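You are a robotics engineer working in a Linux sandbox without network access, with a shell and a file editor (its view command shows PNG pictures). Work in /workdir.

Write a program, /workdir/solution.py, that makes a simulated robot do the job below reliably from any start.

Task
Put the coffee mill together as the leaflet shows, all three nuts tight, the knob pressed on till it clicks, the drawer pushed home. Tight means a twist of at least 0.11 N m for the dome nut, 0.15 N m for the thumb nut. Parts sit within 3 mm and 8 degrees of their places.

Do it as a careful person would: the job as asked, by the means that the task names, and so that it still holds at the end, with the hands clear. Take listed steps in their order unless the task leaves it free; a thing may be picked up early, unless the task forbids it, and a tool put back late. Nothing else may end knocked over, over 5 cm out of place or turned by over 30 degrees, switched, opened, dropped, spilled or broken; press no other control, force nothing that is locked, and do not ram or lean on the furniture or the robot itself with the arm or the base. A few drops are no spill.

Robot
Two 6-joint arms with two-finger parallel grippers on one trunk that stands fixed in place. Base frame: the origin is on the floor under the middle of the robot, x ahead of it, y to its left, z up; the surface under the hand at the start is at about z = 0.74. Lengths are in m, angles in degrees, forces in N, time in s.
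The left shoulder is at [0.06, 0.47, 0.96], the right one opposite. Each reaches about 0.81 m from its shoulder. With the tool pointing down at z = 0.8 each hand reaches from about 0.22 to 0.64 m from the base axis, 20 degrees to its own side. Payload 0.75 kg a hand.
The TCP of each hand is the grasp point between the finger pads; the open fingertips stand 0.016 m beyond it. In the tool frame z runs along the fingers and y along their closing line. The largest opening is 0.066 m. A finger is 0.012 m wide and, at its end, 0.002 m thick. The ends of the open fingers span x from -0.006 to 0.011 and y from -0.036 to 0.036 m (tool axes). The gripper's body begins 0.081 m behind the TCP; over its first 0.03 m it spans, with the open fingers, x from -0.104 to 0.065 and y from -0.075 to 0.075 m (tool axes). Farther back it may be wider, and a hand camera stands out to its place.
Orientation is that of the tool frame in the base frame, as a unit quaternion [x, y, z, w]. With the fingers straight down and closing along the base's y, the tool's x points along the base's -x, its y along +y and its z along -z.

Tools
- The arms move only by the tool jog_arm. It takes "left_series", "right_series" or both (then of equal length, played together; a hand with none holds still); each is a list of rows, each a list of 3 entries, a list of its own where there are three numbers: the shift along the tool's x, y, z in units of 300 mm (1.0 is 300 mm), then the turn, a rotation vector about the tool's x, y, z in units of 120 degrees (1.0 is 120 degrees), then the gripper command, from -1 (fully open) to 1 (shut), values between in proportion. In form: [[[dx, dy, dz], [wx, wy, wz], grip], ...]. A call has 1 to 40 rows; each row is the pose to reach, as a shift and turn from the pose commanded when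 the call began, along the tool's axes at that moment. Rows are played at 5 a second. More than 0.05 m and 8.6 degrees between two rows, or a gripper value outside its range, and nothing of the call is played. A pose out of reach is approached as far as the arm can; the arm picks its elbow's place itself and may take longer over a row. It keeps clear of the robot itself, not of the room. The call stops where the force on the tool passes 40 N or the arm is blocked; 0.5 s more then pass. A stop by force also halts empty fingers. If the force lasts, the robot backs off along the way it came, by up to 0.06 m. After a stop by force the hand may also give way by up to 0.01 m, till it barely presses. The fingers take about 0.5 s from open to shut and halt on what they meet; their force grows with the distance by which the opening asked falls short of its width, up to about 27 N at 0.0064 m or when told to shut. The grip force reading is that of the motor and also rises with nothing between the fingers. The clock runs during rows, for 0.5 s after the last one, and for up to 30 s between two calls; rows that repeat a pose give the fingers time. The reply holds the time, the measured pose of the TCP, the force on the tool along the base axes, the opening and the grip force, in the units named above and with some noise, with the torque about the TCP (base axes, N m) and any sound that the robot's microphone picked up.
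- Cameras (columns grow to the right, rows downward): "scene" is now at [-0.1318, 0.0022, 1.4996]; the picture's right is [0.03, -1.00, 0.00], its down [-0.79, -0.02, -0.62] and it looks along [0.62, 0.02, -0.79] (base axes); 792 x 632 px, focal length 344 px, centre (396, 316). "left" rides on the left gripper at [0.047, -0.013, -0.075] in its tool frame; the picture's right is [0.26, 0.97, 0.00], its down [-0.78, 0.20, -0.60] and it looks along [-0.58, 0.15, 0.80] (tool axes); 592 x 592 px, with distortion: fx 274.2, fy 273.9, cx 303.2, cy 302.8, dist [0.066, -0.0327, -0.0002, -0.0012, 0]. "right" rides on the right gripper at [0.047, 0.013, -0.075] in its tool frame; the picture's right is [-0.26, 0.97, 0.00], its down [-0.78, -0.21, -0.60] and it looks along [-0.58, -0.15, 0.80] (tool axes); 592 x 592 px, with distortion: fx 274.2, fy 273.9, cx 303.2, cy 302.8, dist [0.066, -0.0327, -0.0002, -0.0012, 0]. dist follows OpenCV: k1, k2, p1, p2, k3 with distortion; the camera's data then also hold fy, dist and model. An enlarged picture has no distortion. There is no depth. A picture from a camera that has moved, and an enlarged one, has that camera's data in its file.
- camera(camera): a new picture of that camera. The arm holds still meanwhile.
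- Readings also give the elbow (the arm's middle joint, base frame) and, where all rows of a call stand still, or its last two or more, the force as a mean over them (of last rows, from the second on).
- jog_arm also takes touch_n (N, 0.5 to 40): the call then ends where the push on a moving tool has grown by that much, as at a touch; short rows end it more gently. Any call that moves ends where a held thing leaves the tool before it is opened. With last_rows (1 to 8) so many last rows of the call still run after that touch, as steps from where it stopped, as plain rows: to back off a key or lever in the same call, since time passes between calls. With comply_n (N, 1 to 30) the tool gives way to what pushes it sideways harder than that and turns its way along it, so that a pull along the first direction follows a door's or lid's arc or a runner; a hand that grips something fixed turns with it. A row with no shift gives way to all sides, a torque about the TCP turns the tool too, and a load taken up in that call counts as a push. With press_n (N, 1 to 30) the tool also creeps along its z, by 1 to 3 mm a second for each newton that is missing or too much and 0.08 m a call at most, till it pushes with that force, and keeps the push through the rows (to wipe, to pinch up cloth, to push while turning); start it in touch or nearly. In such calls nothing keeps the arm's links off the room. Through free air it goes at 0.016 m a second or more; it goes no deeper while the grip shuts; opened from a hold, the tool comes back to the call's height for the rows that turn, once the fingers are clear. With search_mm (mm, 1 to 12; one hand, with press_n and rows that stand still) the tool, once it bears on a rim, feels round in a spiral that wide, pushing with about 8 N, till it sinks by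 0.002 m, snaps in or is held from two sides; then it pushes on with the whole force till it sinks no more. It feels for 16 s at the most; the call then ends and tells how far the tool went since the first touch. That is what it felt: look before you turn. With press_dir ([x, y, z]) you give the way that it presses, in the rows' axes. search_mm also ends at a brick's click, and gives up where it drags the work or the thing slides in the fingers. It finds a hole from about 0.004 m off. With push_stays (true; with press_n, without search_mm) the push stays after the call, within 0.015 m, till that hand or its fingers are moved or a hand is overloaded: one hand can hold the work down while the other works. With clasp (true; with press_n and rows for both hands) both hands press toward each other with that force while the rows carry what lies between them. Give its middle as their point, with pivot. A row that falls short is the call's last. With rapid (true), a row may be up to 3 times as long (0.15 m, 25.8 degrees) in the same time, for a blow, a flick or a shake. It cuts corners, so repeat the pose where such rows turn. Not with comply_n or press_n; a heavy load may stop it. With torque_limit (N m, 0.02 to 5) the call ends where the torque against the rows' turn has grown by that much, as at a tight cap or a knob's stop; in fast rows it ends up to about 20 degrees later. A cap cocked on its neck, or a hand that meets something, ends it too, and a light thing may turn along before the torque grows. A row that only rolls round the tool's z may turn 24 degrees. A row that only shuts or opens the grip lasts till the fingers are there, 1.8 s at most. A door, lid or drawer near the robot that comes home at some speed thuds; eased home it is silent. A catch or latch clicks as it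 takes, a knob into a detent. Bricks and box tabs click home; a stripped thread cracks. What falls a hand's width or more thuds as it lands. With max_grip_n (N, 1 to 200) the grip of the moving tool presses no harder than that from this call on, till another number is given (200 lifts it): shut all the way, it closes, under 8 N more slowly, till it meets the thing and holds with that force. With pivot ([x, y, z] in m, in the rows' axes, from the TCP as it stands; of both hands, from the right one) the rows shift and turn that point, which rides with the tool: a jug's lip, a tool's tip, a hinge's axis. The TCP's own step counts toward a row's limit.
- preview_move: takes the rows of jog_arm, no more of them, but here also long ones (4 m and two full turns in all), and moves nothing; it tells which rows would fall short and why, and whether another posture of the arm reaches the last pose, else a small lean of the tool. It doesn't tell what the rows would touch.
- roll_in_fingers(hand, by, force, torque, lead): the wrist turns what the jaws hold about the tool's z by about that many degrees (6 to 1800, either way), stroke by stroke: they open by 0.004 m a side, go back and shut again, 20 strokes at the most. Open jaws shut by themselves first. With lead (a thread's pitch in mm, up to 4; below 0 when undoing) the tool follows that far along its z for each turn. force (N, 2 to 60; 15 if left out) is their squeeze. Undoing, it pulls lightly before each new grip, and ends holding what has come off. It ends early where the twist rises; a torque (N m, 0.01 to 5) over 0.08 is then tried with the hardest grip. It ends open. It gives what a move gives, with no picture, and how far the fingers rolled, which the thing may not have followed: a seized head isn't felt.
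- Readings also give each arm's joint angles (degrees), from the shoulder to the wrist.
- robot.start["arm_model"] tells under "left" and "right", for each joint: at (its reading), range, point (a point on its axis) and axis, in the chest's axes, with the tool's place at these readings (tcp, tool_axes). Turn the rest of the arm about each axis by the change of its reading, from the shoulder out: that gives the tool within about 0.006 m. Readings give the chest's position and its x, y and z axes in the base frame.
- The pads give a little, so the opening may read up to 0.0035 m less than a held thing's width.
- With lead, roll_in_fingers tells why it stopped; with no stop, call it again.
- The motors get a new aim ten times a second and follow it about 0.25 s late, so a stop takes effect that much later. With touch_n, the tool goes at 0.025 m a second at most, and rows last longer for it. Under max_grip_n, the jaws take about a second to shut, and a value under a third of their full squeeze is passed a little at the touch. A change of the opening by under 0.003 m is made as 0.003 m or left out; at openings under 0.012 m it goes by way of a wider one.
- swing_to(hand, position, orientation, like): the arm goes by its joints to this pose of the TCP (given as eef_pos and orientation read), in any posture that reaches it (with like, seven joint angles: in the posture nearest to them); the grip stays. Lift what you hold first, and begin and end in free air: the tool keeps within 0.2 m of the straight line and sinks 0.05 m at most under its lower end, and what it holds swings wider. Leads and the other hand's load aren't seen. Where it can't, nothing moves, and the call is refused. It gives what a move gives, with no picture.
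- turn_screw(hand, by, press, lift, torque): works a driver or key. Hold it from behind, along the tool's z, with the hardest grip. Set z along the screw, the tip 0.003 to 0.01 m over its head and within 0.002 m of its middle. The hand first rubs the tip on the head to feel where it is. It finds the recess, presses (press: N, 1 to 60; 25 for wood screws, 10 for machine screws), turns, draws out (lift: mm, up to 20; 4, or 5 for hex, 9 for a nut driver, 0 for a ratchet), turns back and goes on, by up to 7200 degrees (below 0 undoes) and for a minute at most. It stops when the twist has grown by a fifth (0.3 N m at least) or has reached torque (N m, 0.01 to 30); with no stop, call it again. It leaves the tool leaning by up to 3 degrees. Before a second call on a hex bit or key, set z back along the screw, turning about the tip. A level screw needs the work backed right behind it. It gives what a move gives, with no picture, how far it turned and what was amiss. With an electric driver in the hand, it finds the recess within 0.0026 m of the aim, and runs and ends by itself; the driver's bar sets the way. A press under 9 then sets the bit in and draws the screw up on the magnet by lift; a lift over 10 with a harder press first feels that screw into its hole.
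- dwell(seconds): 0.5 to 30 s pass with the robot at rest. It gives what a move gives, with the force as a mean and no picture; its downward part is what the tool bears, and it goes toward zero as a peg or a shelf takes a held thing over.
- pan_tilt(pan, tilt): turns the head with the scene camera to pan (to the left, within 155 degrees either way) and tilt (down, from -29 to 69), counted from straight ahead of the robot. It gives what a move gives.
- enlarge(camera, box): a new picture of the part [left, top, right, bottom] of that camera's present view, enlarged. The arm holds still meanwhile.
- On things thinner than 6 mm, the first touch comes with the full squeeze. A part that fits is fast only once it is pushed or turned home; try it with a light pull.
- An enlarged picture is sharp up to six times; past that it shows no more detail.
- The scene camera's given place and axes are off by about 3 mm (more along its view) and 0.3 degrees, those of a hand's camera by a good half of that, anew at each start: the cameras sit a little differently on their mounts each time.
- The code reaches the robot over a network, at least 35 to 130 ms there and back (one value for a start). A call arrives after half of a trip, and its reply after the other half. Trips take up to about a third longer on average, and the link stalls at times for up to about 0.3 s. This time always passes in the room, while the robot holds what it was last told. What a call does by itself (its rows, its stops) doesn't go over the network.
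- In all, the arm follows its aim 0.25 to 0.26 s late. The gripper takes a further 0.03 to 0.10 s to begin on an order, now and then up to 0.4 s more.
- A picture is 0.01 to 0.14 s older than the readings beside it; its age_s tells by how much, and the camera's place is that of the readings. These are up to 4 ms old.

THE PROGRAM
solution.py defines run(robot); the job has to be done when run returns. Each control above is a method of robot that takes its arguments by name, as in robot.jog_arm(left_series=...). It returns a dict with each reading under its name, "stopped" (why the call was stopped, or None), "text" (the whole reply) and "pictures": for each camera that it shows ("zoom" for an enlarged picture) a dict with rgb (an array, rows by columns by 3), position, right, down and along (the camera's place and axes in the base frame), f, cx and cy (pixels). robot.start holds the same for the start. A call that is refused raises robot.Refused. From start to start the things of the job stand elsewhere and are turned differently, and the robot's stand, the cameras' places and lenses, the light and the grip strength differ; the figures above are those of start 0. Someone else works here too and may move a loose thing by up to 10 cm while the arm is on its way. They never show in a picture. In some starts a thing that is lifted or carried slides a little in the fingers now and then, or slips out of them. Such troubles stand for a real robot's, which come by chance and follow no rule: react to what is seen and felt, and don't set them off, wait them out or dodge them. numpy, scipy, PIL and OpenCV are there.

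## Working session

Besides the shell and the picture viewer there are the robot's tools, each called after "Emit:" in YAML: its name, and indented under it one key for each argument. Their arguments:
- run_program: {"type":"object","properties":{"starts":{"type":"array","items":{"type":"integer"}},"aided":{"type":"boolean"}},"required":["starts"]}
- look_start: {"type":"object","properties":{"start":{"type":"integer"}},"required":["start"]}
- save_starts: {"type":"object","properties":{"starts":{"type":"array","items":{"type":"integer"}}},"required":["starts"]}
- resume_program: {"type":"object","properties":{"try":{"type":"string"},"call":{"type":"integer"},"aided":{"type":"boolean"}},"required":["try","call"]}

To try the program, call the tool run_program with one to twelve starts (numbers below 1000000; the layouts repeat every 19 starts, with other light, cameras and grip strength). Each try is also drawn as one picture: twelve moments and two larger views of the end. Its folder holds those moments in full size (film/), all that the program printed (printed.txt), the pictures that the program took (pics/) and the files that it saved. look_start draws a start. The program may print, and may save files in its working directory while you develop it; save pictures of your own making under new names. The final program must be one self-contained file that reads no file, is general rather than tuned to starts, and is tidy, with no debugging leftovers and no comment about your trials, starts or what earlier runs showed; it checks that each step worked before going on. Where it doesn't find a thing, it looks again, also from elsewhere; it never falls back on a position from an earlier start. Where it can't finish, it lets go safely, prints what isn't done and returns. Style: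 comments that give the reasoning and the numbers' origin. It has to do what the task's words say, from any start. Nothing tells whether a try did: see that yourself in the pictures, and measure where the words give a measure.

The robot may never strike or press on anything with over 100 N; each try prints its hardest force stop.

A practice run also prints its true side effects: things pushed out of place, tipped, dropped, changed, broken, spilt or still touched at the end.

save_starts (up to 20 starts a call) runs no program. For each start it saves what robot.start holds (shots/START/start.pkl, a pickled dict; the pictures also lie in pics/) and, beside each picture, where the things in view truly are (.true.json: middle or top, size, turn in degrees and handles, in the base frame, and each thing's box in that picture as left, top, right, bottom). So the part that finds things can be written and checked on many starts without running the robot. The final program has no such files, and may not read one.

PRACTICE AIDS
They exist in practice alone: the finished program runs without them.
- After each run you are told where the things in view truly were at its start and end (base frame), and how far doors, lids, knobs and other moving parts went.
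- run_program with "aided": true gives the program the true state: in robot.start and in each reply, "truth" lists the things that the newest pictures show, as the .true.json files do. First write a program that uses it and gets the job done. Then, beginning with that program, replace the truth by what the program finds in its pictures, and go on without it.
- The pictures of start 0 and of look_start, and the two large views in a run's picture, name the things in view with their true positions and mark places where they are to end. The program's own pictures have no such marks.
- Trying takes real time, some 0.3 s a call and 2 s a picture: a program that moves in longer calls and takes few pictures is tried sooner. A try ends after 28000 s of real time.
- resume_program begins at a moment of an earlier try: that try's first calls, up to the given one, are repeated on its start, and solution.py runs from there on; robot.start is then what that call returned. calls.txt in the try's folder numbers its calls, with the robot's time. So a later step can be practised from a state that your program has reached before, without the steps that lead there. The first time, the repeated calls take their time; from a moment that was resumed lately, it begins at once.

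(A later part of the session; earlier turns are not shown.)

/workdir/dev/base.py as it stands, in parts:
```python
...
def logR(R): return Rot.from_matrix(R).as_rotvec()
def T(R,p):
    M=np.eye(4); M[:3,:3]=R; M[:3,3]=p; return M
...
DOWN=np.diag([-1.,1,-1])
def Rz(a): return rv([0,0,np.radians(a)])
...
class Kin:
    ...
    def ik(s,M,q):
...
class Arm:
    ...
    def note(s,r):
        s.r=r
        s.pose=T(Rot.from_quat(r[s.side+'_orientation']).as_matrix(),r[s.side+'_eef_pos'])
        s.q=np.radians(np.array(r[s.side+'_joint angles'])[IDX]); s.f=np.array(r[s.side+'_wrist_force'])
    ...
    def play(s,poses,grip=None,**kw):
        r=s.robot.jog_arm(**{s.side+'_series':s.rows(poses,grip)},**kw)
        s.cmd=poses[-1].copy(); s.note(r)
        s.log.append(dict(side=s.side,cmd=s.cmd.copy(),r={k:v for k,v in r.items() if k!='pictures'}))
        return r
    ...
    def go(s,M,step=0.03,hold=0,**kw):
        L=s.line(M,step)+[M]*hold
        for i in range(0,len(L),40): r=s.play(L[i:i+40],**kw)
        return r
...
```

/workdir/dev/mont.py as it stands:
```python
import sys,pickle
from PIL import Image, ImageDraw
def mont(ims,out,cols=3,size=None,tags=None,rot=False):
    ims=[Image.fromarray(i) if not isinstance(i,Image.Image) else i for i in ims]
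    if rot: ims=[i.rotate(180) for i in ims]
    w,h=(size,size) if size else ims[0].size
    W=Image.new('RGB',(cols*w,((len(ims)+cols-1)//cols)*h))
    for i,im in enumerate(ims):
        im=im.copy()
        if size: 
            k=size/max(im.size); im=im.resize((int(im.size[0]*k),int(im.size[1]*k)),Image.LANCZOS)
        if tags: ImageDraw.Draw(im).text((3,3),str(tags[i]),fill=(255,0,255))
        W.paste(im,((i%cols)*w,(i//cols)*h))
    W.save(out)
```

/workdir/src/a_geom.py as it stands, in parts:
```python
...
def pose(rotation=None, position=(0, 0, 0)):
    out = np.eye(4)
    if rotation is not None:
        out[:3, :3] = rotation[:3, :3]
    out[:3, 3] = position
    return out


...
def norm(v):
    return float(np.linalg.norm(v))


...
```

```bash
cd /workdir; cat > dev/t.py <<'E'
exec(open('/workdir/dev/viz.py').read())
log,pics=pickle.load(open('runs/003_start0/e1.pkl','rb'))
print([(i,p['tag']) for i,p in enumerate(pics)], pics[0].keys())
log,p5=pickle.load(open('dev/e5.pkl','rb'))
print([(i,p['tag']) for i,p in enumerate(p5)], p5[-1].keys())
mont([p['c']['rgb'] for p in p5[-7:]],'dev/m0.png',4,500)
E
python dev/t.py; ls shots/0 shots/0/pics; cat dev/e5.py
```

```text
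[(0, 'ring burr_top'), (1, 'ring burr_top_z'), (2, 'ring burr_obl'), (3, 'ring burr_obl_z'), (4, 'thumb nut_top'), (5, 'thumb nut_top_z'), (6, 'thumb nut_obl'), (7, 'thumb nut_obl_z'), (8, 'burr spring_top'), (9, 'burr spring_top_z'), (10, 'burr spring_obl'), (11, 'burr spring_obl_z'), (12, 'shaft bush_top'), (13, 'shaft bush_top_z'), (14, 'shaft bush_obl'), (15, 'shaft bush_obl_z'), (16, 'cone burr_top'), (17, 'cone burr_top_z'), (18, 'cone burr_obl'), (19, 'cone burr_obl_z'), (20, 'grounds drawer_top'), (21, 'grounds drawer_top_z'), (22, 'grounds drawer_obl'), (23, 'grounds drawer_obl_z'), (24, 'mill case_top'), (25, 'mill case_top_z'), (26, 'mill case_obl'), (27, 'mill case_obl_z'), (28, 'mill crank_top'), (29, 'mill crank_top_z'), (30, 'mill crank_obl'), (31, 'mill crank_obl_z'), (32, 'thrust collar_top'), (33, 'thrust collar_top_z'), (34, 'thrust collar_obl'), (35, 'thrust collar_obl_z'), (36, 'bean hopper_top'), (37, 'bean hopper_top_z'), (38, 'bean hopper_obl'), (39, 'bean hopper_obl_z'), (40, 'crank knob_top'), (41, 'crank knob_top_z'), (42, 'crank knob_obl'), (43, 'crank knob_obl_z'), (44, 'dome nut_top'), (45, 'dome nut_top_z'), (46, 'dome nut_obl'), (47, 'dome nut_obl_z')] dict_keys(['tag', 'side', 'c', 'r'])
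[(0, 'C'), (1, '(3, 0, 0)'), (2, '(0, 0, 0)'), (3, '(0, 3, 0)'), (4, '(0, 0, 0)'), (5, '(0, 0, 5)'), (6, '(0, 0, 0)'), (7, '(-1, -1, 0)'), (8, '(1, 1, 0)'), (9, '(1, -1, 0)'), (10, '(-1, 1, 0)'), (11, '(0, 0, -10)'), (12, '(0, 0, -20)'), (13, '(0, 0, -25)'), (14, '(0, 0, -20)'), (15, '(0, 0, 0)'), (16, '(10, -10, 0)'), (17, '(0, 0, 0)'), (18, 'g'), (19, 'g'), (20, 'g'), (21, 'g'), (22, 'g'), (23, 'g'), (24, 'g')] dict_keys(['tag', 'c', 'r'])
shots/0:
pics
start.pkl

shots/0/pics:
000_left.json
000_left.png
000_left.true.json
000_right.json
000_right.png
000_right.true.json
000_scene.json
000_scene.png
000_scene.true.json
class Arm2(Arm):
    def __init__(s,*a):
        super().__init__(*a); s.bias=np.zeros((2,6)); s.qr=s.kin.ik(s.pose,s.q)
    def edges(s,q):
        M,J=s.kin.fk(q,True); r=abs(J[2,1])*0.8
        mid=np.array([0,-0.85*r,0,0,-0.15,0]); half=np.array([0.17,0.2+2.1*r,0.5,0.3,0.3,0.25])
        return np.radians(mid),np.radians(half)
    def step(s,qd,n=1,hold=3):
        q=s.qr; e=qd-q; mid,half=s.edges(qd)
        sg=np.where(np.abs(e)>np.radians([0.015,0.02,0.03,0.05,0.05,0.1]),np.sign(e),0)
        b=np.where(sg>0,s.bias[0],np.where(sg<0,s.bias[1],s.bias.mean(0)))
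        L=[s.kin.fk(q+e*k/n+mid+sg*half+b) for k in range(1,n+1)]
        L+=[L[-1]]*hold+[s.kin.fk(qd+mid+s.bias.mean(0))]
        r=s.play(L); s.qr=s.kin.ik(s.pose,s.q)
        res=qd-s.qr; moved=(s.qr-q)*sg>np.radians(0.02)
        for j in range(6):
            if sg[j]:
                k=int(sg[j]<0); s.bias[k,j]+=res[j]; s.bias[1-k,j]+=res[j]*(0.7 if n>2 else 0)
        return res
def run(robot):
    log=[]; pics=[]
    rng=np.random.default_rng(0)
    a=Arm2(robot,'left',log)
    C=T(Rz(-45)@DOWN,[0.414,0.022,0.87])
    def goto(M,tag,its=5):
        qd=a.kin.ik(M,a.qr); out=[]
        for i in range(its):
            n=int(np.ceil(np.abs(qd-a.qr).max()/np.radians(2.5)))
            res=a.step(qd,max(n,1)); e=(a.pose[:3,3]-M[:3,3])*1000
            out.append(str(e.round(1)))
            if np.abs(e).max()<0.35: break
        print(tag,' '.join(out),np.degrees(res).round(2),a.f)
    def snap(tag):
        r=robot.enlarge(camera='left',box=[200,130,400,330]); pics.append(dict(tag=tag,c=r['pictures']['zoom'],r=log[-1]['r']))
    goto(T(C[:3,:3],[0.414,0.022,0.93]),'high'); goto(C,'C'); snap('C')
    for i in range(2):
        a.note(robot.dwell(seconds=5)); print('dwell',((a.pose[:3,3]-C[:3,3])*1000).round(1),a.f)
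    for d in [(3,0,0),(0,0,0),(0,3,0),(0,0,0),(0,0,5),(0,0,0),(-1,-1,0),(1,1,0),(1,-1,0),(-1,1,0),(0,0,-10),(0,0,-20),(0,0,-25),(0,0,-20),(0,0,0),(10,-10,0),(0,0,0)]:
        M=C.copy(); M[:3,3]+=np.array(d)*0.001; goto(M,str(d)); snap(str(d))
    print(np.degrees(a.bias).round(2))
    goto(T(C[:3,:3],[0.3,0.15,0.9]),'away')
    for g in [-1,-0.4,0,0.36,0.55,0.76,1]:
        a.play([a.cmd]*4,grip=g); r=robot.camera(camera='left'); pics.append(dict(tag='g',c=r['pictures']['left'],r=log[-1]['r'])); print(g,a.r['left_finger_gap'],a.r['left_finger_force'])
    pickle.dump((log,pics),open('e.pkl','wb'))
```

View /workdir/dev/m0.png

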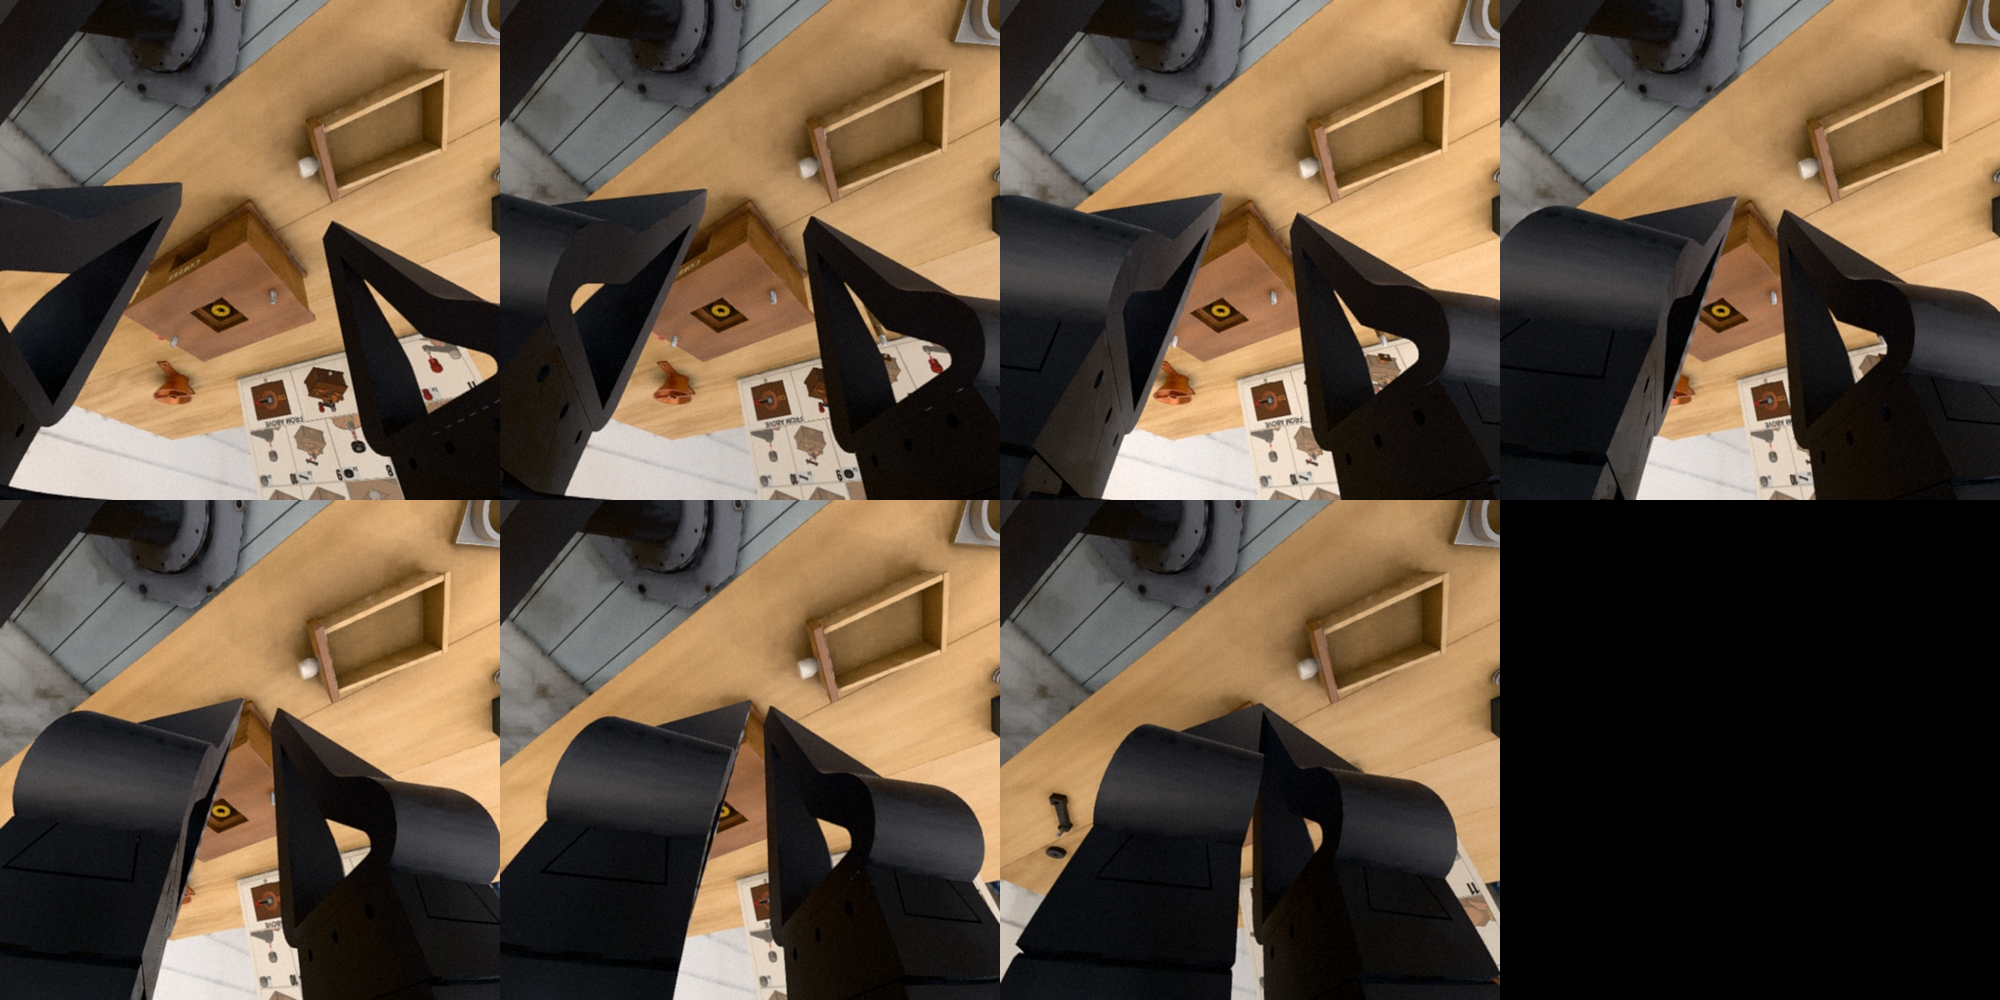

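View /workdir/start0/pics/000_scene.png

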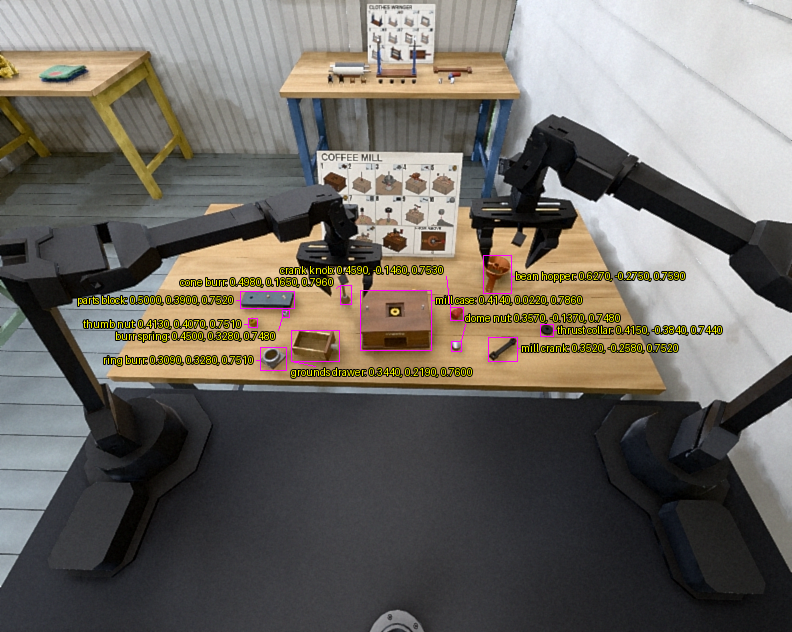

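```bash
cd /workdir; cat > dev/t.py <<'E'
exec(open('/workdir/dev/viz.py').read())
log,pics=pickle.load(open('runs/003_start0/e1.pkl','rb'))
z=[p for p in pics if p['tag'].endswith('_z')]
mont([p['c']['rgb'] for p in z[:12]],'dev/m0.png',4,480,tags=[p['tag'] for p in z[:12]],rot=True)
mont([p['c']['rgb'] for p in z[12:]],'dev/m1.png',4,480,tags=[p['tag'] for p in z[12:]],rot=True)
E
python dev/t.py; ls runs/005_start0/pics
```

```text
000_left.json
000_left.png
000_right.json
000_right.png
000_scene.json
000_scene.png
004_left.json
004_left.png
005_zoom.json
005_zoom.png
010_left.json
010_left.png
011_zoom.json
011_zoom.png
012_zoom.json
012_zoom.png
017_left.json
017_left.png
018_zoom.json
018_zoom.png
019_zoom.json
019_zoom.png
020_zoom.json
020_zoom.png
025_left.json
025_left.png
026_zoom.json
026_zoom.png
027_zoom.json
027_zoom.png
028_zoom.json
028_zoom.png
029_zoom.json
029_zoom.png
030_zoom.json
030_zoom.png
031_zoom.json
031_zoom.png
```

View /workdir/dev/m0.png

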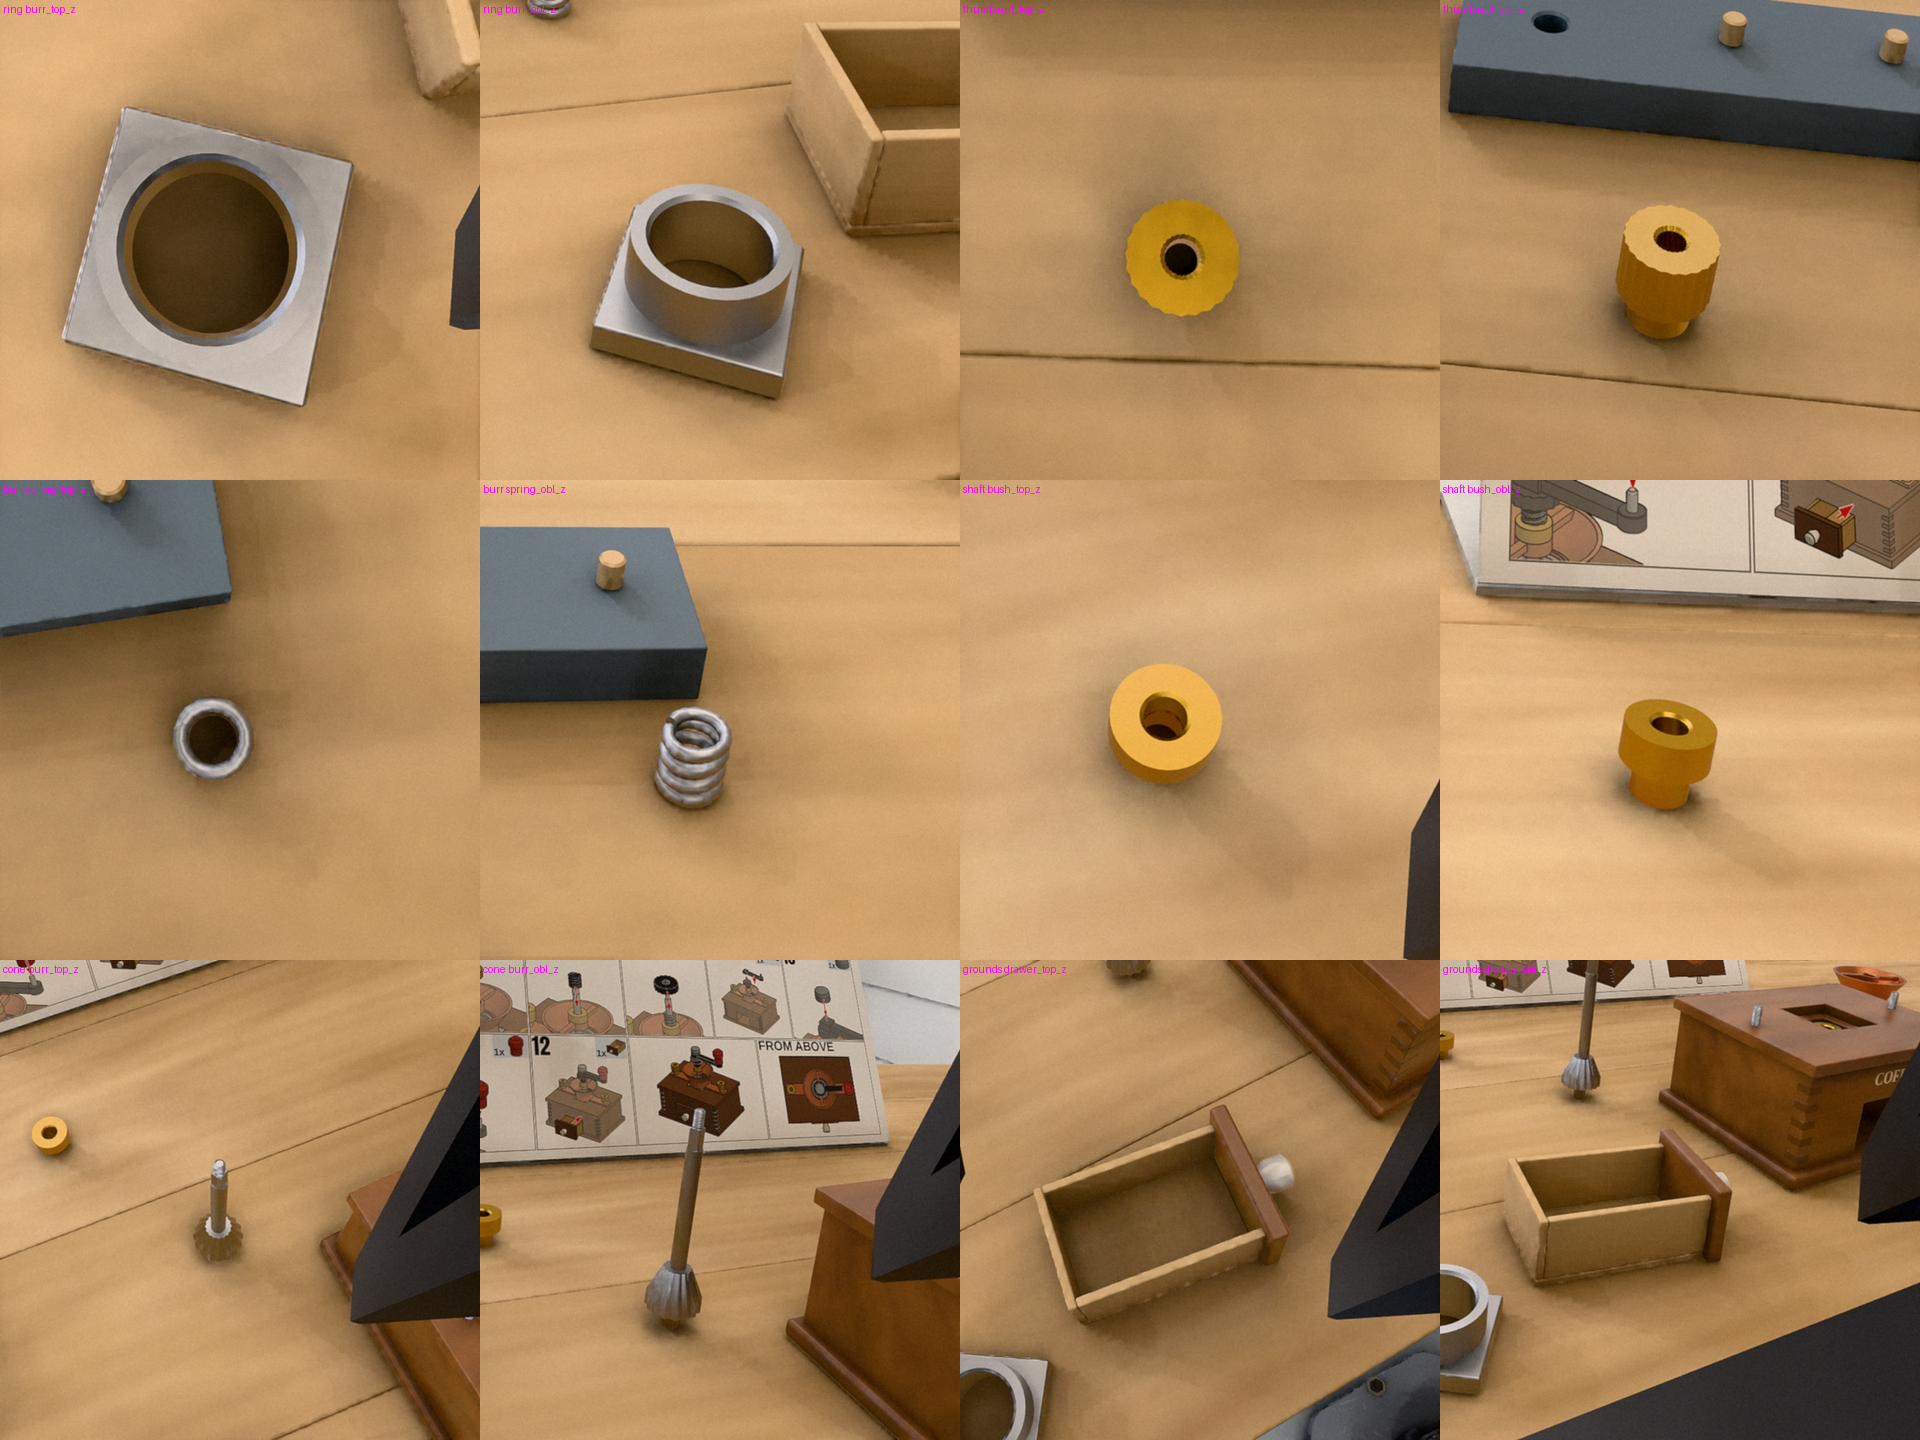

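View /workdir/dev/m1.png

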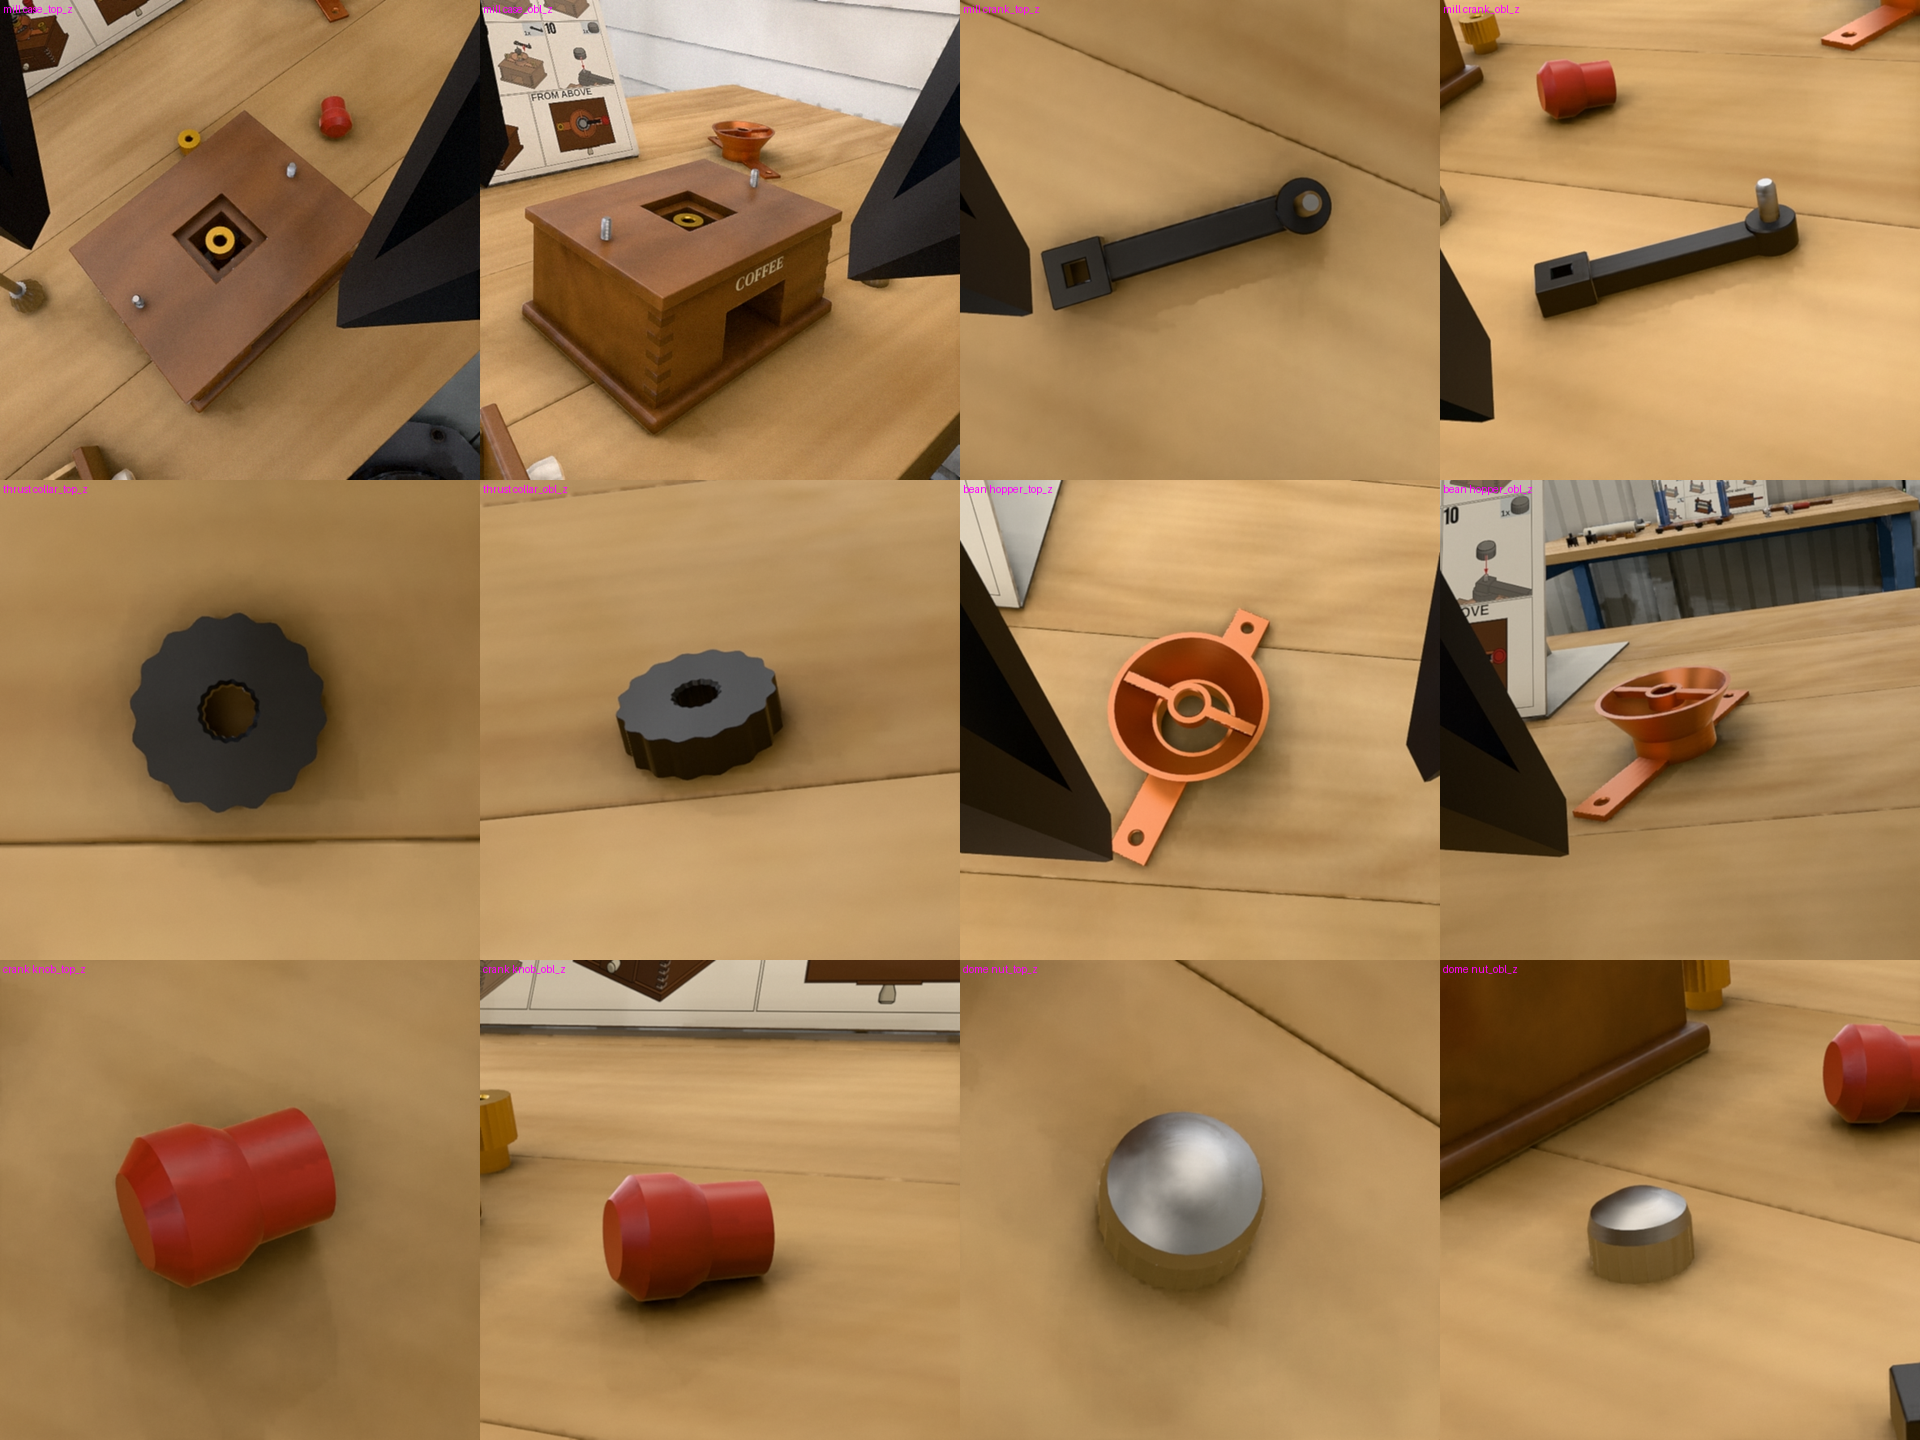

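```bash
cd /workdir; cat > dev/e7.py <<'E'
def run(robot):
    log=[]
    a=Arm(robot,'left',log)
    C=T(Rz(-50)@DOWN,[0.40,0.06,0.93])
    a.go(C,hold=2)
    u=np.array([0.34,-0.41,0]); u/=np.linalg.norm(u); v=np.cross([0,0,1],u); B=np.array([u,v,[0,0,1]])
    def show(tag):
        qc=a.kin.ik(a.cmd,a.q); qr=a.kin.ik(a.pose,a.q)
        print(tag,'cmd',(B@(a.cmd[:3,3]-C[:3,3])*1000).round(1),'read',(B@(a.pose[:3,3]-C[:3,3])*1000).round(1),'rot',(B@np.degrees(logR(a.pose[:3,:3]@C[:3,:3].T))).round(2),'dq',np.degrees(qc-qr).round(2),'f',(B@a.f).round(0),round(a.r['t'],1))
    show('0')
    for name,d,seq in (('rad',u,[1,2,3,4,6,8,7,6,5,4,2,0,-2,-4,0]),('tan',v,[1,2,3,4,6,5,4,3,2,1,0,-2,0]),('z',np.array([0,0,1.]),[2,4,6,8,12,16,20,18,16,14,12,8,4,0,-4,-8,-12])):
        for k in seq:
            M=C.copy(); M[:3,3]+=d*k*0.001; a.play([M]); show(name)
    for i in range(3):
        a.note(robot.dwell(seconds=3)); show('dwell')
    pickle.dump((robot.start['arm_model'],log),open('e.pkl','wb'))
E
cat dev/base.py dev/e7.py > solution.py
```

```text
(no output)
```

Emit:
run_program:
  starts: [0]
  aided: true

```text
start 0: the program ran to its end; ended at 49 s after 49 calls; force stops 0; side effects: none; picture: runs/009_start0/film.png
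truly, at the start (base frame, m): mill case middle [0.414, 0.022, 0.786], turned -87.0 degrees; cone burr middle [0.498, 0.165, 0.796], turned 35.0 degrees; ring burr middle [0.309, 0.328, 0.751], turned 58.0 degrees; bean hopper middle [0.627, -0.275, 0.759], turned -20.0 degrees; shaft bush middle [0.598, 0.236, 0.749], turned 125.0 degrees; burr spring middle [0.45, 0.328, 0.748], turned -17.0 degrees; thrust collar middle [0.415, -0.384, 0.744], turned -62.0 degrees; mill crank middle [0.352, -0.258, 0.752], turned -51.0 degrees; grounds drawer middle [0.344, 0.219, 0.76], turned -8.0 degrees; thumb nut middle [0.413, 0.407, 0.751], turned 20.0 degrees; dome nut middle [0.357, -0.137, 0.748], turned 158.0 degrees; crank knob middle [0.459, -0.146, 0.753], turned -41.0 degrees; parts block middle [0.5, 0.39, 0.752], turned -90.0 degrees
truly, at the end (base frame, m): mill case middle [0.414, 0.022, 0.786], turned -87.0 degrees; cone burr middle [0.498, 0.165, 0.796], turned 35.0 degrees; ring burr middle [0.309, 0.328, 0.751], turned 58.0 degrees; bean hopper middle [0.627, -0.275, 0.759], turned -20.0 degrees; shaft bush middle [0.598, 0.236, 0.749], turned 125.0 degrees; burr spring middle [0.45, 0.328, 0.748], turned -17.0 degrees; thrust collar middle [0.415, -0.384, 0.744], turned -62.0 degrees; mill crank middle [0.352, -0.258, 0.752], turned -51.0 degrees; grounds drawer middle [0.344, 0.219, 0.76], turned -8.0 degrees; thumb nut middle [0.413, 0.407, 0.751], turned 20.0 degrees; dome nut middle [0.357, -0.137, 0.748], turned 158.0 degrees; crank knob middle [0.459, -0.146, 0.753], turned -41.0 degrees; parts block middle [0.5, 0.39, 0.752], turned -90.0 degrees; coffee mill leaflet middle [0.791, 0.051, 0.873], turned -91.0 degrees
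.7  -0.73  0.07  0.51  0.01] f [ 2.  1. -3.] 25.8
z cmd [0. 0. 4.] read [-2.5 -0.1 -8. ] rot [ 0.08  1.18 -0.05] dq [-0.04 -0.71 -1.05  0.08  0.58  0.01] f [-6.  0. -6.] 26.6
z cmd [0. 0. 6.] read [-2.8 -0.3 -6.6] rot [0.08 1.43 0.05] dq [-0.06 -0.87 -0.87  0.08  0.31 -0.12] f [-10.  -1.  -8.] 27.4
z cmd [0. 0. 8.] read [-2.1 -0.1 -2.9] rot [ 0.08  1.18 -0.05] dq [-0.03 -0.76 -0.74  0.08  0.32  0.01] f [-12.   0.  -7.] 28.2
z cmd [ 0.  0. 12.] read [-2.6  0.  -0.8] rot [ 0.08  1.43 -0.05] dq [-0.03 -0.9  -0.86  0.08  0.33  0.02] f [-10.   0.  -8.] 29.0
z cmd [ 0.  0. 16.] read [-1.9 -0.1  2.8] rot [ 0.13  1.33 -0.05] dq [-0.06 -0.95 -0.84  0.13  0.46 -0.01] f [-11.   1.  -8.] 29.8
z cmd [ 0.  0. 20.] read [-2.1 -0.3  6.9] rot [ 0.08  1.43 -0.05] dq [-0.07 -0.96 -0.8   0.08  0.33 -0.02] f [-9. -0. -7.] 30.6
z cmd [ 0.  0. 18.] read [-0.7 -0.3  9.3] rot [ 0.13  1.07 -0.05] dq [-0.08 -0.96  0.03  0.12 -0.15 -0.03] f [-13.  -0.  -7.] 31.4
z cmd [ 0.  0. 16.] read [-0.4 -0.3  9.6] rot [ 0.17  0.97 -0.05] dq [-0.1  -0.91  0.39  0.17 -0.45 -0.05] f [ 3.  0. -0.] 32.2
z cmd [ 0.  0. 14.] read [ 1.3 -0.   9.5] rot [ 0.11  0.56 -0.05] dq [-0.05 -0.95  0.84  0.11 -0.45  0.  ] f [15.  1.  4.] 33.1
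z cmd [ 0.  0. 12.] read [ 1.9 -0.1  8.2] rot [ 0.11  0.31 -0.05] dq [-0.05 -0.86  0.8   0.11 -0.25 -0.  ] f [17.  1.  4.] 33.9
z cmd [0. 0. 8.] read [ 1.9 -0.2  6.1] rot [ 0.16  0.2  -0.05] dq [-0.08 -0.75  0.97  0.16 -0.42 -0.03] f [18. -0.  3.] 34.7
z cmd [0. 0. 4.] read [2.1 0.1 3.2] rot [ 0.1   0.05 -0.05] dq [-0.03 -0.63  0.97  0.1  -0.39  0.01] f [15.  0.  6.] 35.5
z cmd [0. 0. 0.] read [ 2.1  0.1 -0.3] rot [ 0.1   0.05 -0.05] dq [-0.03 -0.62  1.04  0.1  -0.48  0.01] f [15.  1.  6.] 36.2
z cmd [ 0.  0. -4.] read [ 2.3  0.  -2.6] rot [ 0.05 -0.1  -0.05] dq [-0.02 -0.48  1.13  0.05 -0.55  0.03] f [13. -0.  5.] 37.0
z cmd [ 0.  0. -8.] read [ 2.7 -0.  -5.8] rot [ 0.15 -0.31 -0.05] dq [-0.06 -0.36  1.06  0.15 -0.39 -0.02] f [12.  1.  5.] 37.8
z cmd [  0.   0. -12.] read [ 2.  -0.1 -9.9] rot [ 0.15 -0.31 -0.05] dq [-0.07 -0.17  0.7   0.15 -0.23 -0.03] f [11.  0.  6.] 38.6
dwell cmd [  0.   0. -12.] read [  1.4  -0.  -10.7] rot [ 0.1  -0.21 -0.05] dq [-0.04 -0.14  0.5   0.1  -0.15  0.  ] f [12. -0.  5.] 42.2
dwell cmd [  0.   0. -12.] read [  1.    0.2 -11.6] rot [ 0.15 -0.05 -0.05] dq [-0.03 -0.19  0.41  0.15 -0.17  0.  ] f [7. 1. 3.] 45.8
dwell cmd [  0.   0. -12.] read [  0.7   0.3 -12.3] rot [ 0.1   0.05 -0.05] dq [-0.   -0.23  0.35  0.1  -0.17  0.04] f [4. 0. 3.] 49.4
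```

```bash
cd /workdir; cat runs/009_start0/printed.txt | head -32
```

```text
0 cmd [0. 0. 0.] read [-0.1 -0.7  3.1] rot [-0.01 -0.26 -0.05] dq [-0.08  0.33  0.01 -0.01 -0.08 -0.02] f [-7. -1.  2.] 2.6
rad cmd [ 1. -0.  0.] read [ 0.1 -0.6  3.1] rot [-0.01 -0.26 -0.05] dq [-0.07  0.54 -0.36 -0.01  0.08 -0.01] f [-14.   1.  -1.] 3.4
rad cmd [2. 0. 0.] read [ 0.3 -0.5  2.9] rot [-0.01 -0.26 -0.05] dq [-0.05  0.76 -0.81 -0.01  0.3   0.01] f [-24.  -1.  -4.] 4.2
rad cmd [ 3. -0.  0.] read [ 1.4 -0.2  3.6] rot [ 0.04 -0.36  0.05] dq [-0.04  0.85 -0.83  0.04  0.34 -0.09] f [-26.   1.  -6.] 5.0
rad cmd [4. 0. 0.] read [2.3 0.1 3.1] rot [ 0.04 -0.36  0.05] dq [-0.01  0.87 -0.96  0.04  0.45 -0.06] f [-25.  -1.  -5.] 5.9
rad cmd [6. 0. 0.] read [ 4.3 -0.3  3.3] rot [-0.01 -0.26 -0.05] dq [-0.03  0.78 -0.77 -0.01  0.24  0.02] f [-25.   0.  -6.] 6.7
rad cmd [8. 0. 0.] read [ 7.  -0.1  3.1] rot [-0.01 -0.26 -0.05] dq [-0.01  0.57 -0.44 -0.01  0.12  0.04] f [-27.   0.  -5.] 7.5
rad cmd [ 7. -0.  0.] read [ 7.  -0.1  3.1] rot [-0.06 -0.41 -0.05] dq [ 0.01  0.44 -0.2  -0.06  0.17  0.07] f [-9.  0. -1.] 8.3
rad cmd [6. 0. 0.] read [ 6.5 -0.1  2.4] rot [-0.01 -0.26 -0.05] dq [-0.01  0.14  0.21 -0.01 -0.09  0.05] f [12. -0.  5.] 9.1
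rad cmd [ 5. -0.  0.] read [5.9 0.1 1.2] rot [ 0.05 -0.1  -0.05] dq [-0.01 -0.12  0.45  0.05 -0.22  0.04] f [14.  0.  6.] 9.9
rad cmd [4. 0. 0.] read [ 5.  -0.1 -1.6] rot [-0.05  0.1  -0.05] dq [ 0.01 -0.4   0.41 -0.05 -0.12  0.07] f [16.  0.  5.] 10.7
rad cmd [2. 0. 0.] read [ 2.2 -0.  -7.2] rot [-0.09  0.72 -0.05] dq [ 0.03 -0.9   0.23 -0.09 -0.05  0.09] f [22. -1.  4.] 11.5
rad cmd [0. 0. 0.] read [  0.6   0.1 -10.8] rot [-0.03  1.13  0.05] dq [ 0.02 -1.47  0.55 -0.03 -0.21 -0.03] f [24. -0.  2.] 12.3
rad cmd [-2. -0.  0.] read [ -2.7   0.  -15.5] rot [0.03 1.54 0.05] dq [-0.01 -1.65 -0.04  0.03  0.15 -0.06] f [29.  1.  2.] 13.1
rad cmd [-4. -0.  0.] read [ -4.1   0.2 -15.2] rot [0.03 1.54 0.05] dq [ 0.01 -1.79  0.25  0.03 -0.   -0.05] f [29.  0.  2.] 13.9
rad cmd [0. 0. 0.] read [ -2.6   0.2 -12.8] rot [ 0.03  1.28 -0.05] dq [ 0.01 -0.85 -0.95  0.03  0.52  0.06] f [-11.   0.  -8.] 14.7
tan cmd [0. 1. 0.] read [ -2.4   0.1 -12.3] rot [-0.08  1.23 -0.05] dq [-0.06 -0.84 -0.86 -0.07  0.47 -0.  ] f [-9. -1. -8.] 15.4
tan cmd [-0.  2.  0.] read [ -1.9   0.1 -11.4] rot [ 0.13  1.07 -0.05] dq [-0.25 -0.8  -0.76  0.13  0.49 -0.21] f [-13.   0.  -7.] 16.2
tan cmd [-0.  3.  0.] read [ -1.9   1.3 -10.3] rot [-0.03  1.13  0.1 ] dq [-0.17 -0.81 -0.54 -0.03  0.22 -0.27] f [-9.  0. -6.] 17.0
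tan cmd [0. 4. 0.] read [ -1.8   1.7 -10. ] rot [-0.03  1.13 -0.05] dq [-0.23 -0.82 -0.46 -0.02  0.15 -0.18] f [-1. -1. -4.] 17.8
tan cmd [-0.  6.  0.] read [-1.6  4.3 -9.7] rot [-0.03  1.13  0.1 ] dq [-0.17 -0.86 -0.33 -0.02  0.06 -0.27] f [-15.  -1.  -7.] 18.6
tan cmd [0. 5. 0.] read [-1.5  4.5 -9.4] rot [0.02 1.02 0.1 ] dq [-0.07 -0.79 -0.39  0.03  0.16 -0.17] f [-7.  0. -5.] 19.4
tan cmd [0. 4. 0.] read [-1.6  4.6 -9.1] rot [0.02 1.02 0.1 ] dq [ 0.06 -0.75 -0.42  0.03  0.14 -0.05] f [ 1.  0. -2.] 20.2
tan cmd [-0.  3.  0.] read [-1.6  4.2 -9. ] rot [ 0.02  1.02 -0.05] dq [ 0.12 -0.76 -0.38  0.03  0.11  0.17] f [ 2.  0. -2.] 21.0
tan cmd [-0.  2.  0.] read [-1.3  2.6 -8.8] rot [ 0.02  1.02 -0.05] dq [ 0.06 -0.82 -0.22  0.03  0.02  0.11] f [10. -0.  0.] 21.8
tan cmd [0. 1. 0.] read [-1.4  2.6 -8.7] rot [ 0.02  1.02 -0.05] dq [ 0.16 -0.8  -0.24  0.03  0.02  0.21] f [11.  0.  1.] 22.6
tan cmd [0. 0. 0.] read [-1.4  1.3 -8.7] rot [ 0.07  0.92 -0.05] dq [ 0.11 -0.7  -0.42  0.07  0.2   0.16] f [ 8.  1. -0.] 23.4
tan cmd [ 0. -2.  0.] read [-1.5 -0.1 -8.5] rot [ 0.07  0.92 -0.05] dq [ 0.18 -0.67 -0.43  0.07  0.18  0.23] f [ 7.  1. -0.] 24.2
tan cmd [0. 0. 0.] read [-1.5 -0.1 -8.4] rot [ 0.07  0.92 -0.05] dq [-0.04 -0.66 -0.45  0.07  0.18  0.01] f [11. -0.  1.] 25.0
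z cmd [0. 0. 2.] read [-1.5 -0.1 -8.3] rot [ 0.07  0.92 -0.05] dq [-0.04 -0.7  -0.73  0.07  0.51  0.01] f [ 2.  1. -3.] 25.8
z cmd [0. 0. 4.] read [-2.5 -0.1 -8. ] rot [ 0.08  1.18 -0.05] dq [-0.04 -0.71 -1.05  0.08  0.58  0.01] f [-6.  0. -6.] 26.6
z cmd [0. 0. 6.] read [-2.8 -0.3 -6.6] rot [0.08 1.43 0.05] dq [-0.06 -0.87 -0.87  0.08  0.31 -0.12] f [-10.  -1.  -8.] 27.4
```

```bash
cd /workdir; cat > dev/t.py <<'E'
import json,numpy as np,glob
from PIL import Image
import sys; sys.path.insert(0,'dev')
from mont import mont
ims=[]
for s in range(19):
    T={}
    for c in ('scene','left','right'):
        d=json.load(open(f'shots/{s}/pics/000_{c}.true.json'))
        d=d if isinstance(d,list) else d.get('things',d)
        for t in d: T[(t['name'],tuple(t['centre']))]=t
    out=[]
    for (n,c),t in T.items():
        dl=np.hypot(c[0]-.06,c[1]-.47); dr=np.hypot(c[0]-.06,c[1]+.47)
        if n=='mill case': out.insert(0,f"case ({c[0]:.2f},{c[1]:.2f}) yaw {t['yaw']:.0f} L{dl:.2f} R{dr:.2f} |")
        elif min(dl,dr)>0.56 and 'leaflet' not in n: out.append(f"{n}({c[0]:.2f},{c[1]:.2f}) {min(dl,dr):.2f}")
    print(s,*out)
    im=Image.open(f'shots/{s}/pics/000_scene.png'); ims.append(im.crop((96,120,696,470)))
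mont(ims,'dev/m0.png',4,None,tags=list(range(19)))
im=Image.open('dev/m0.png'); im.resize((2000,int(im.size[1]*2000/im.size[0])),Image.LANCZOS).save('dev/m0.png')
E
python dev/t.py
```

```text
0 case (0.41,0.02) yaw -87 L0.57 R0.61 | bean hopper(0.63,-0.28) 0.60 shaft bush(0.60,0.24) 0.59
1 case (0.37,0.01) yaw 111 L0.55 R0.58 | ring burr(0.57,0.14) 0.61 thrust collar(0.60,-0.22) 0.60 mill crank(0.56,0.03) 0.67 grounds drawer(0.56,-0.08) 0.63 thumb nut(0.65,-0.18) 0.65
2 case (0.48,0.10) yaw 176 L0.55 R0.71 | bean hopper(0.49,-0.10) 0.57 thumb nut(0.64,-0.14) 0.66
3 case (0.51,0.06) yaw 36 L0.61 R0.70 |
4 case (0.25,-0.14) yaw 85 L0.64 R0.38 | mill crank(0.48,0.05) 0.60
5 case (0.50,0.10) yaw 90 L0.57 R0.72 |
6 case (0.45,0.10) yaw -3 L0.54 R0.69 | ring burr(0.66,0.42) 0.61 bean hopper(0.56,-0.07) 0.64 thumb nut(0.56,-0.16) 0.59
7 case (0.45,0.12) yaw 82 L0.53 R0.71 | crank knob(0.51,-0.05) 0.61
8 case (0.43,0.04) yaw -2 L0.57 R0.63 |
9 case (0.46,0.07) yaw -176 L0.56 R0.67 | shaft bush(0.58,0.19) 0.59 crank knob(0.60,-0.17) 0.62
10 case (0.48,0.07) yaw -150 L0.58 R0.69 | ring burr(0.70,0.41) 0.64 bean hopper(0.58,-0.15) 0.61
11 case (0.52,0.08) yaw 87 L0.60 R0.71 | bean hopper(0.62,-0.29) 0.59 thumb nut(0.63,0.19) 0.64
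12 case (0.50,0.02) yaw 169 L0.63 R0.66 | ring burr(0.62,0.34) 0.57 bean hopper(0.57,-0.18) 0.59 burr spring(0.58,0.13) 0.62
13 case (0.53,0.06) yaw 110 L0.62 R0.71 | thrust collar(0.60,-0.09) 0.66
14 case (0.46,0.11) yaw -89 L0.53 R0.70 | thumb nut(0.59,0.28) 0.56 thumb nut(0.53,-0.04) 0.64
15 case (0.40,0.07) yaw 45 L0.53 R0.64 | cone burr(0.61,0.17) 0.63 bean hopper(0.61,-0.28) 0.58 thumb nut(0.61,0.02) 0.71
16 case (0.46,0.00) yaw -92 L0.62 R0.62 | ring burr(0.58,0.11) 0.64 bean hopper(0.56,-0.21) 0.56 thumb nut(0.64,-0.02) 0.73
17 case (0.51,0.08) yaw -92 L0.59 R0.71 | ring burr(0.57,0.23) 0.56 grounds drawer(0.71,0.32) 0.67 thumb nut(0.50,-0.06) 0.60
18 case (0.49,0.09) yaw 155 L0.57 R0.71 | bean hopper(0.58,-0.14) 0.62 grounds drawer(0.60,0.28) 0.57
```

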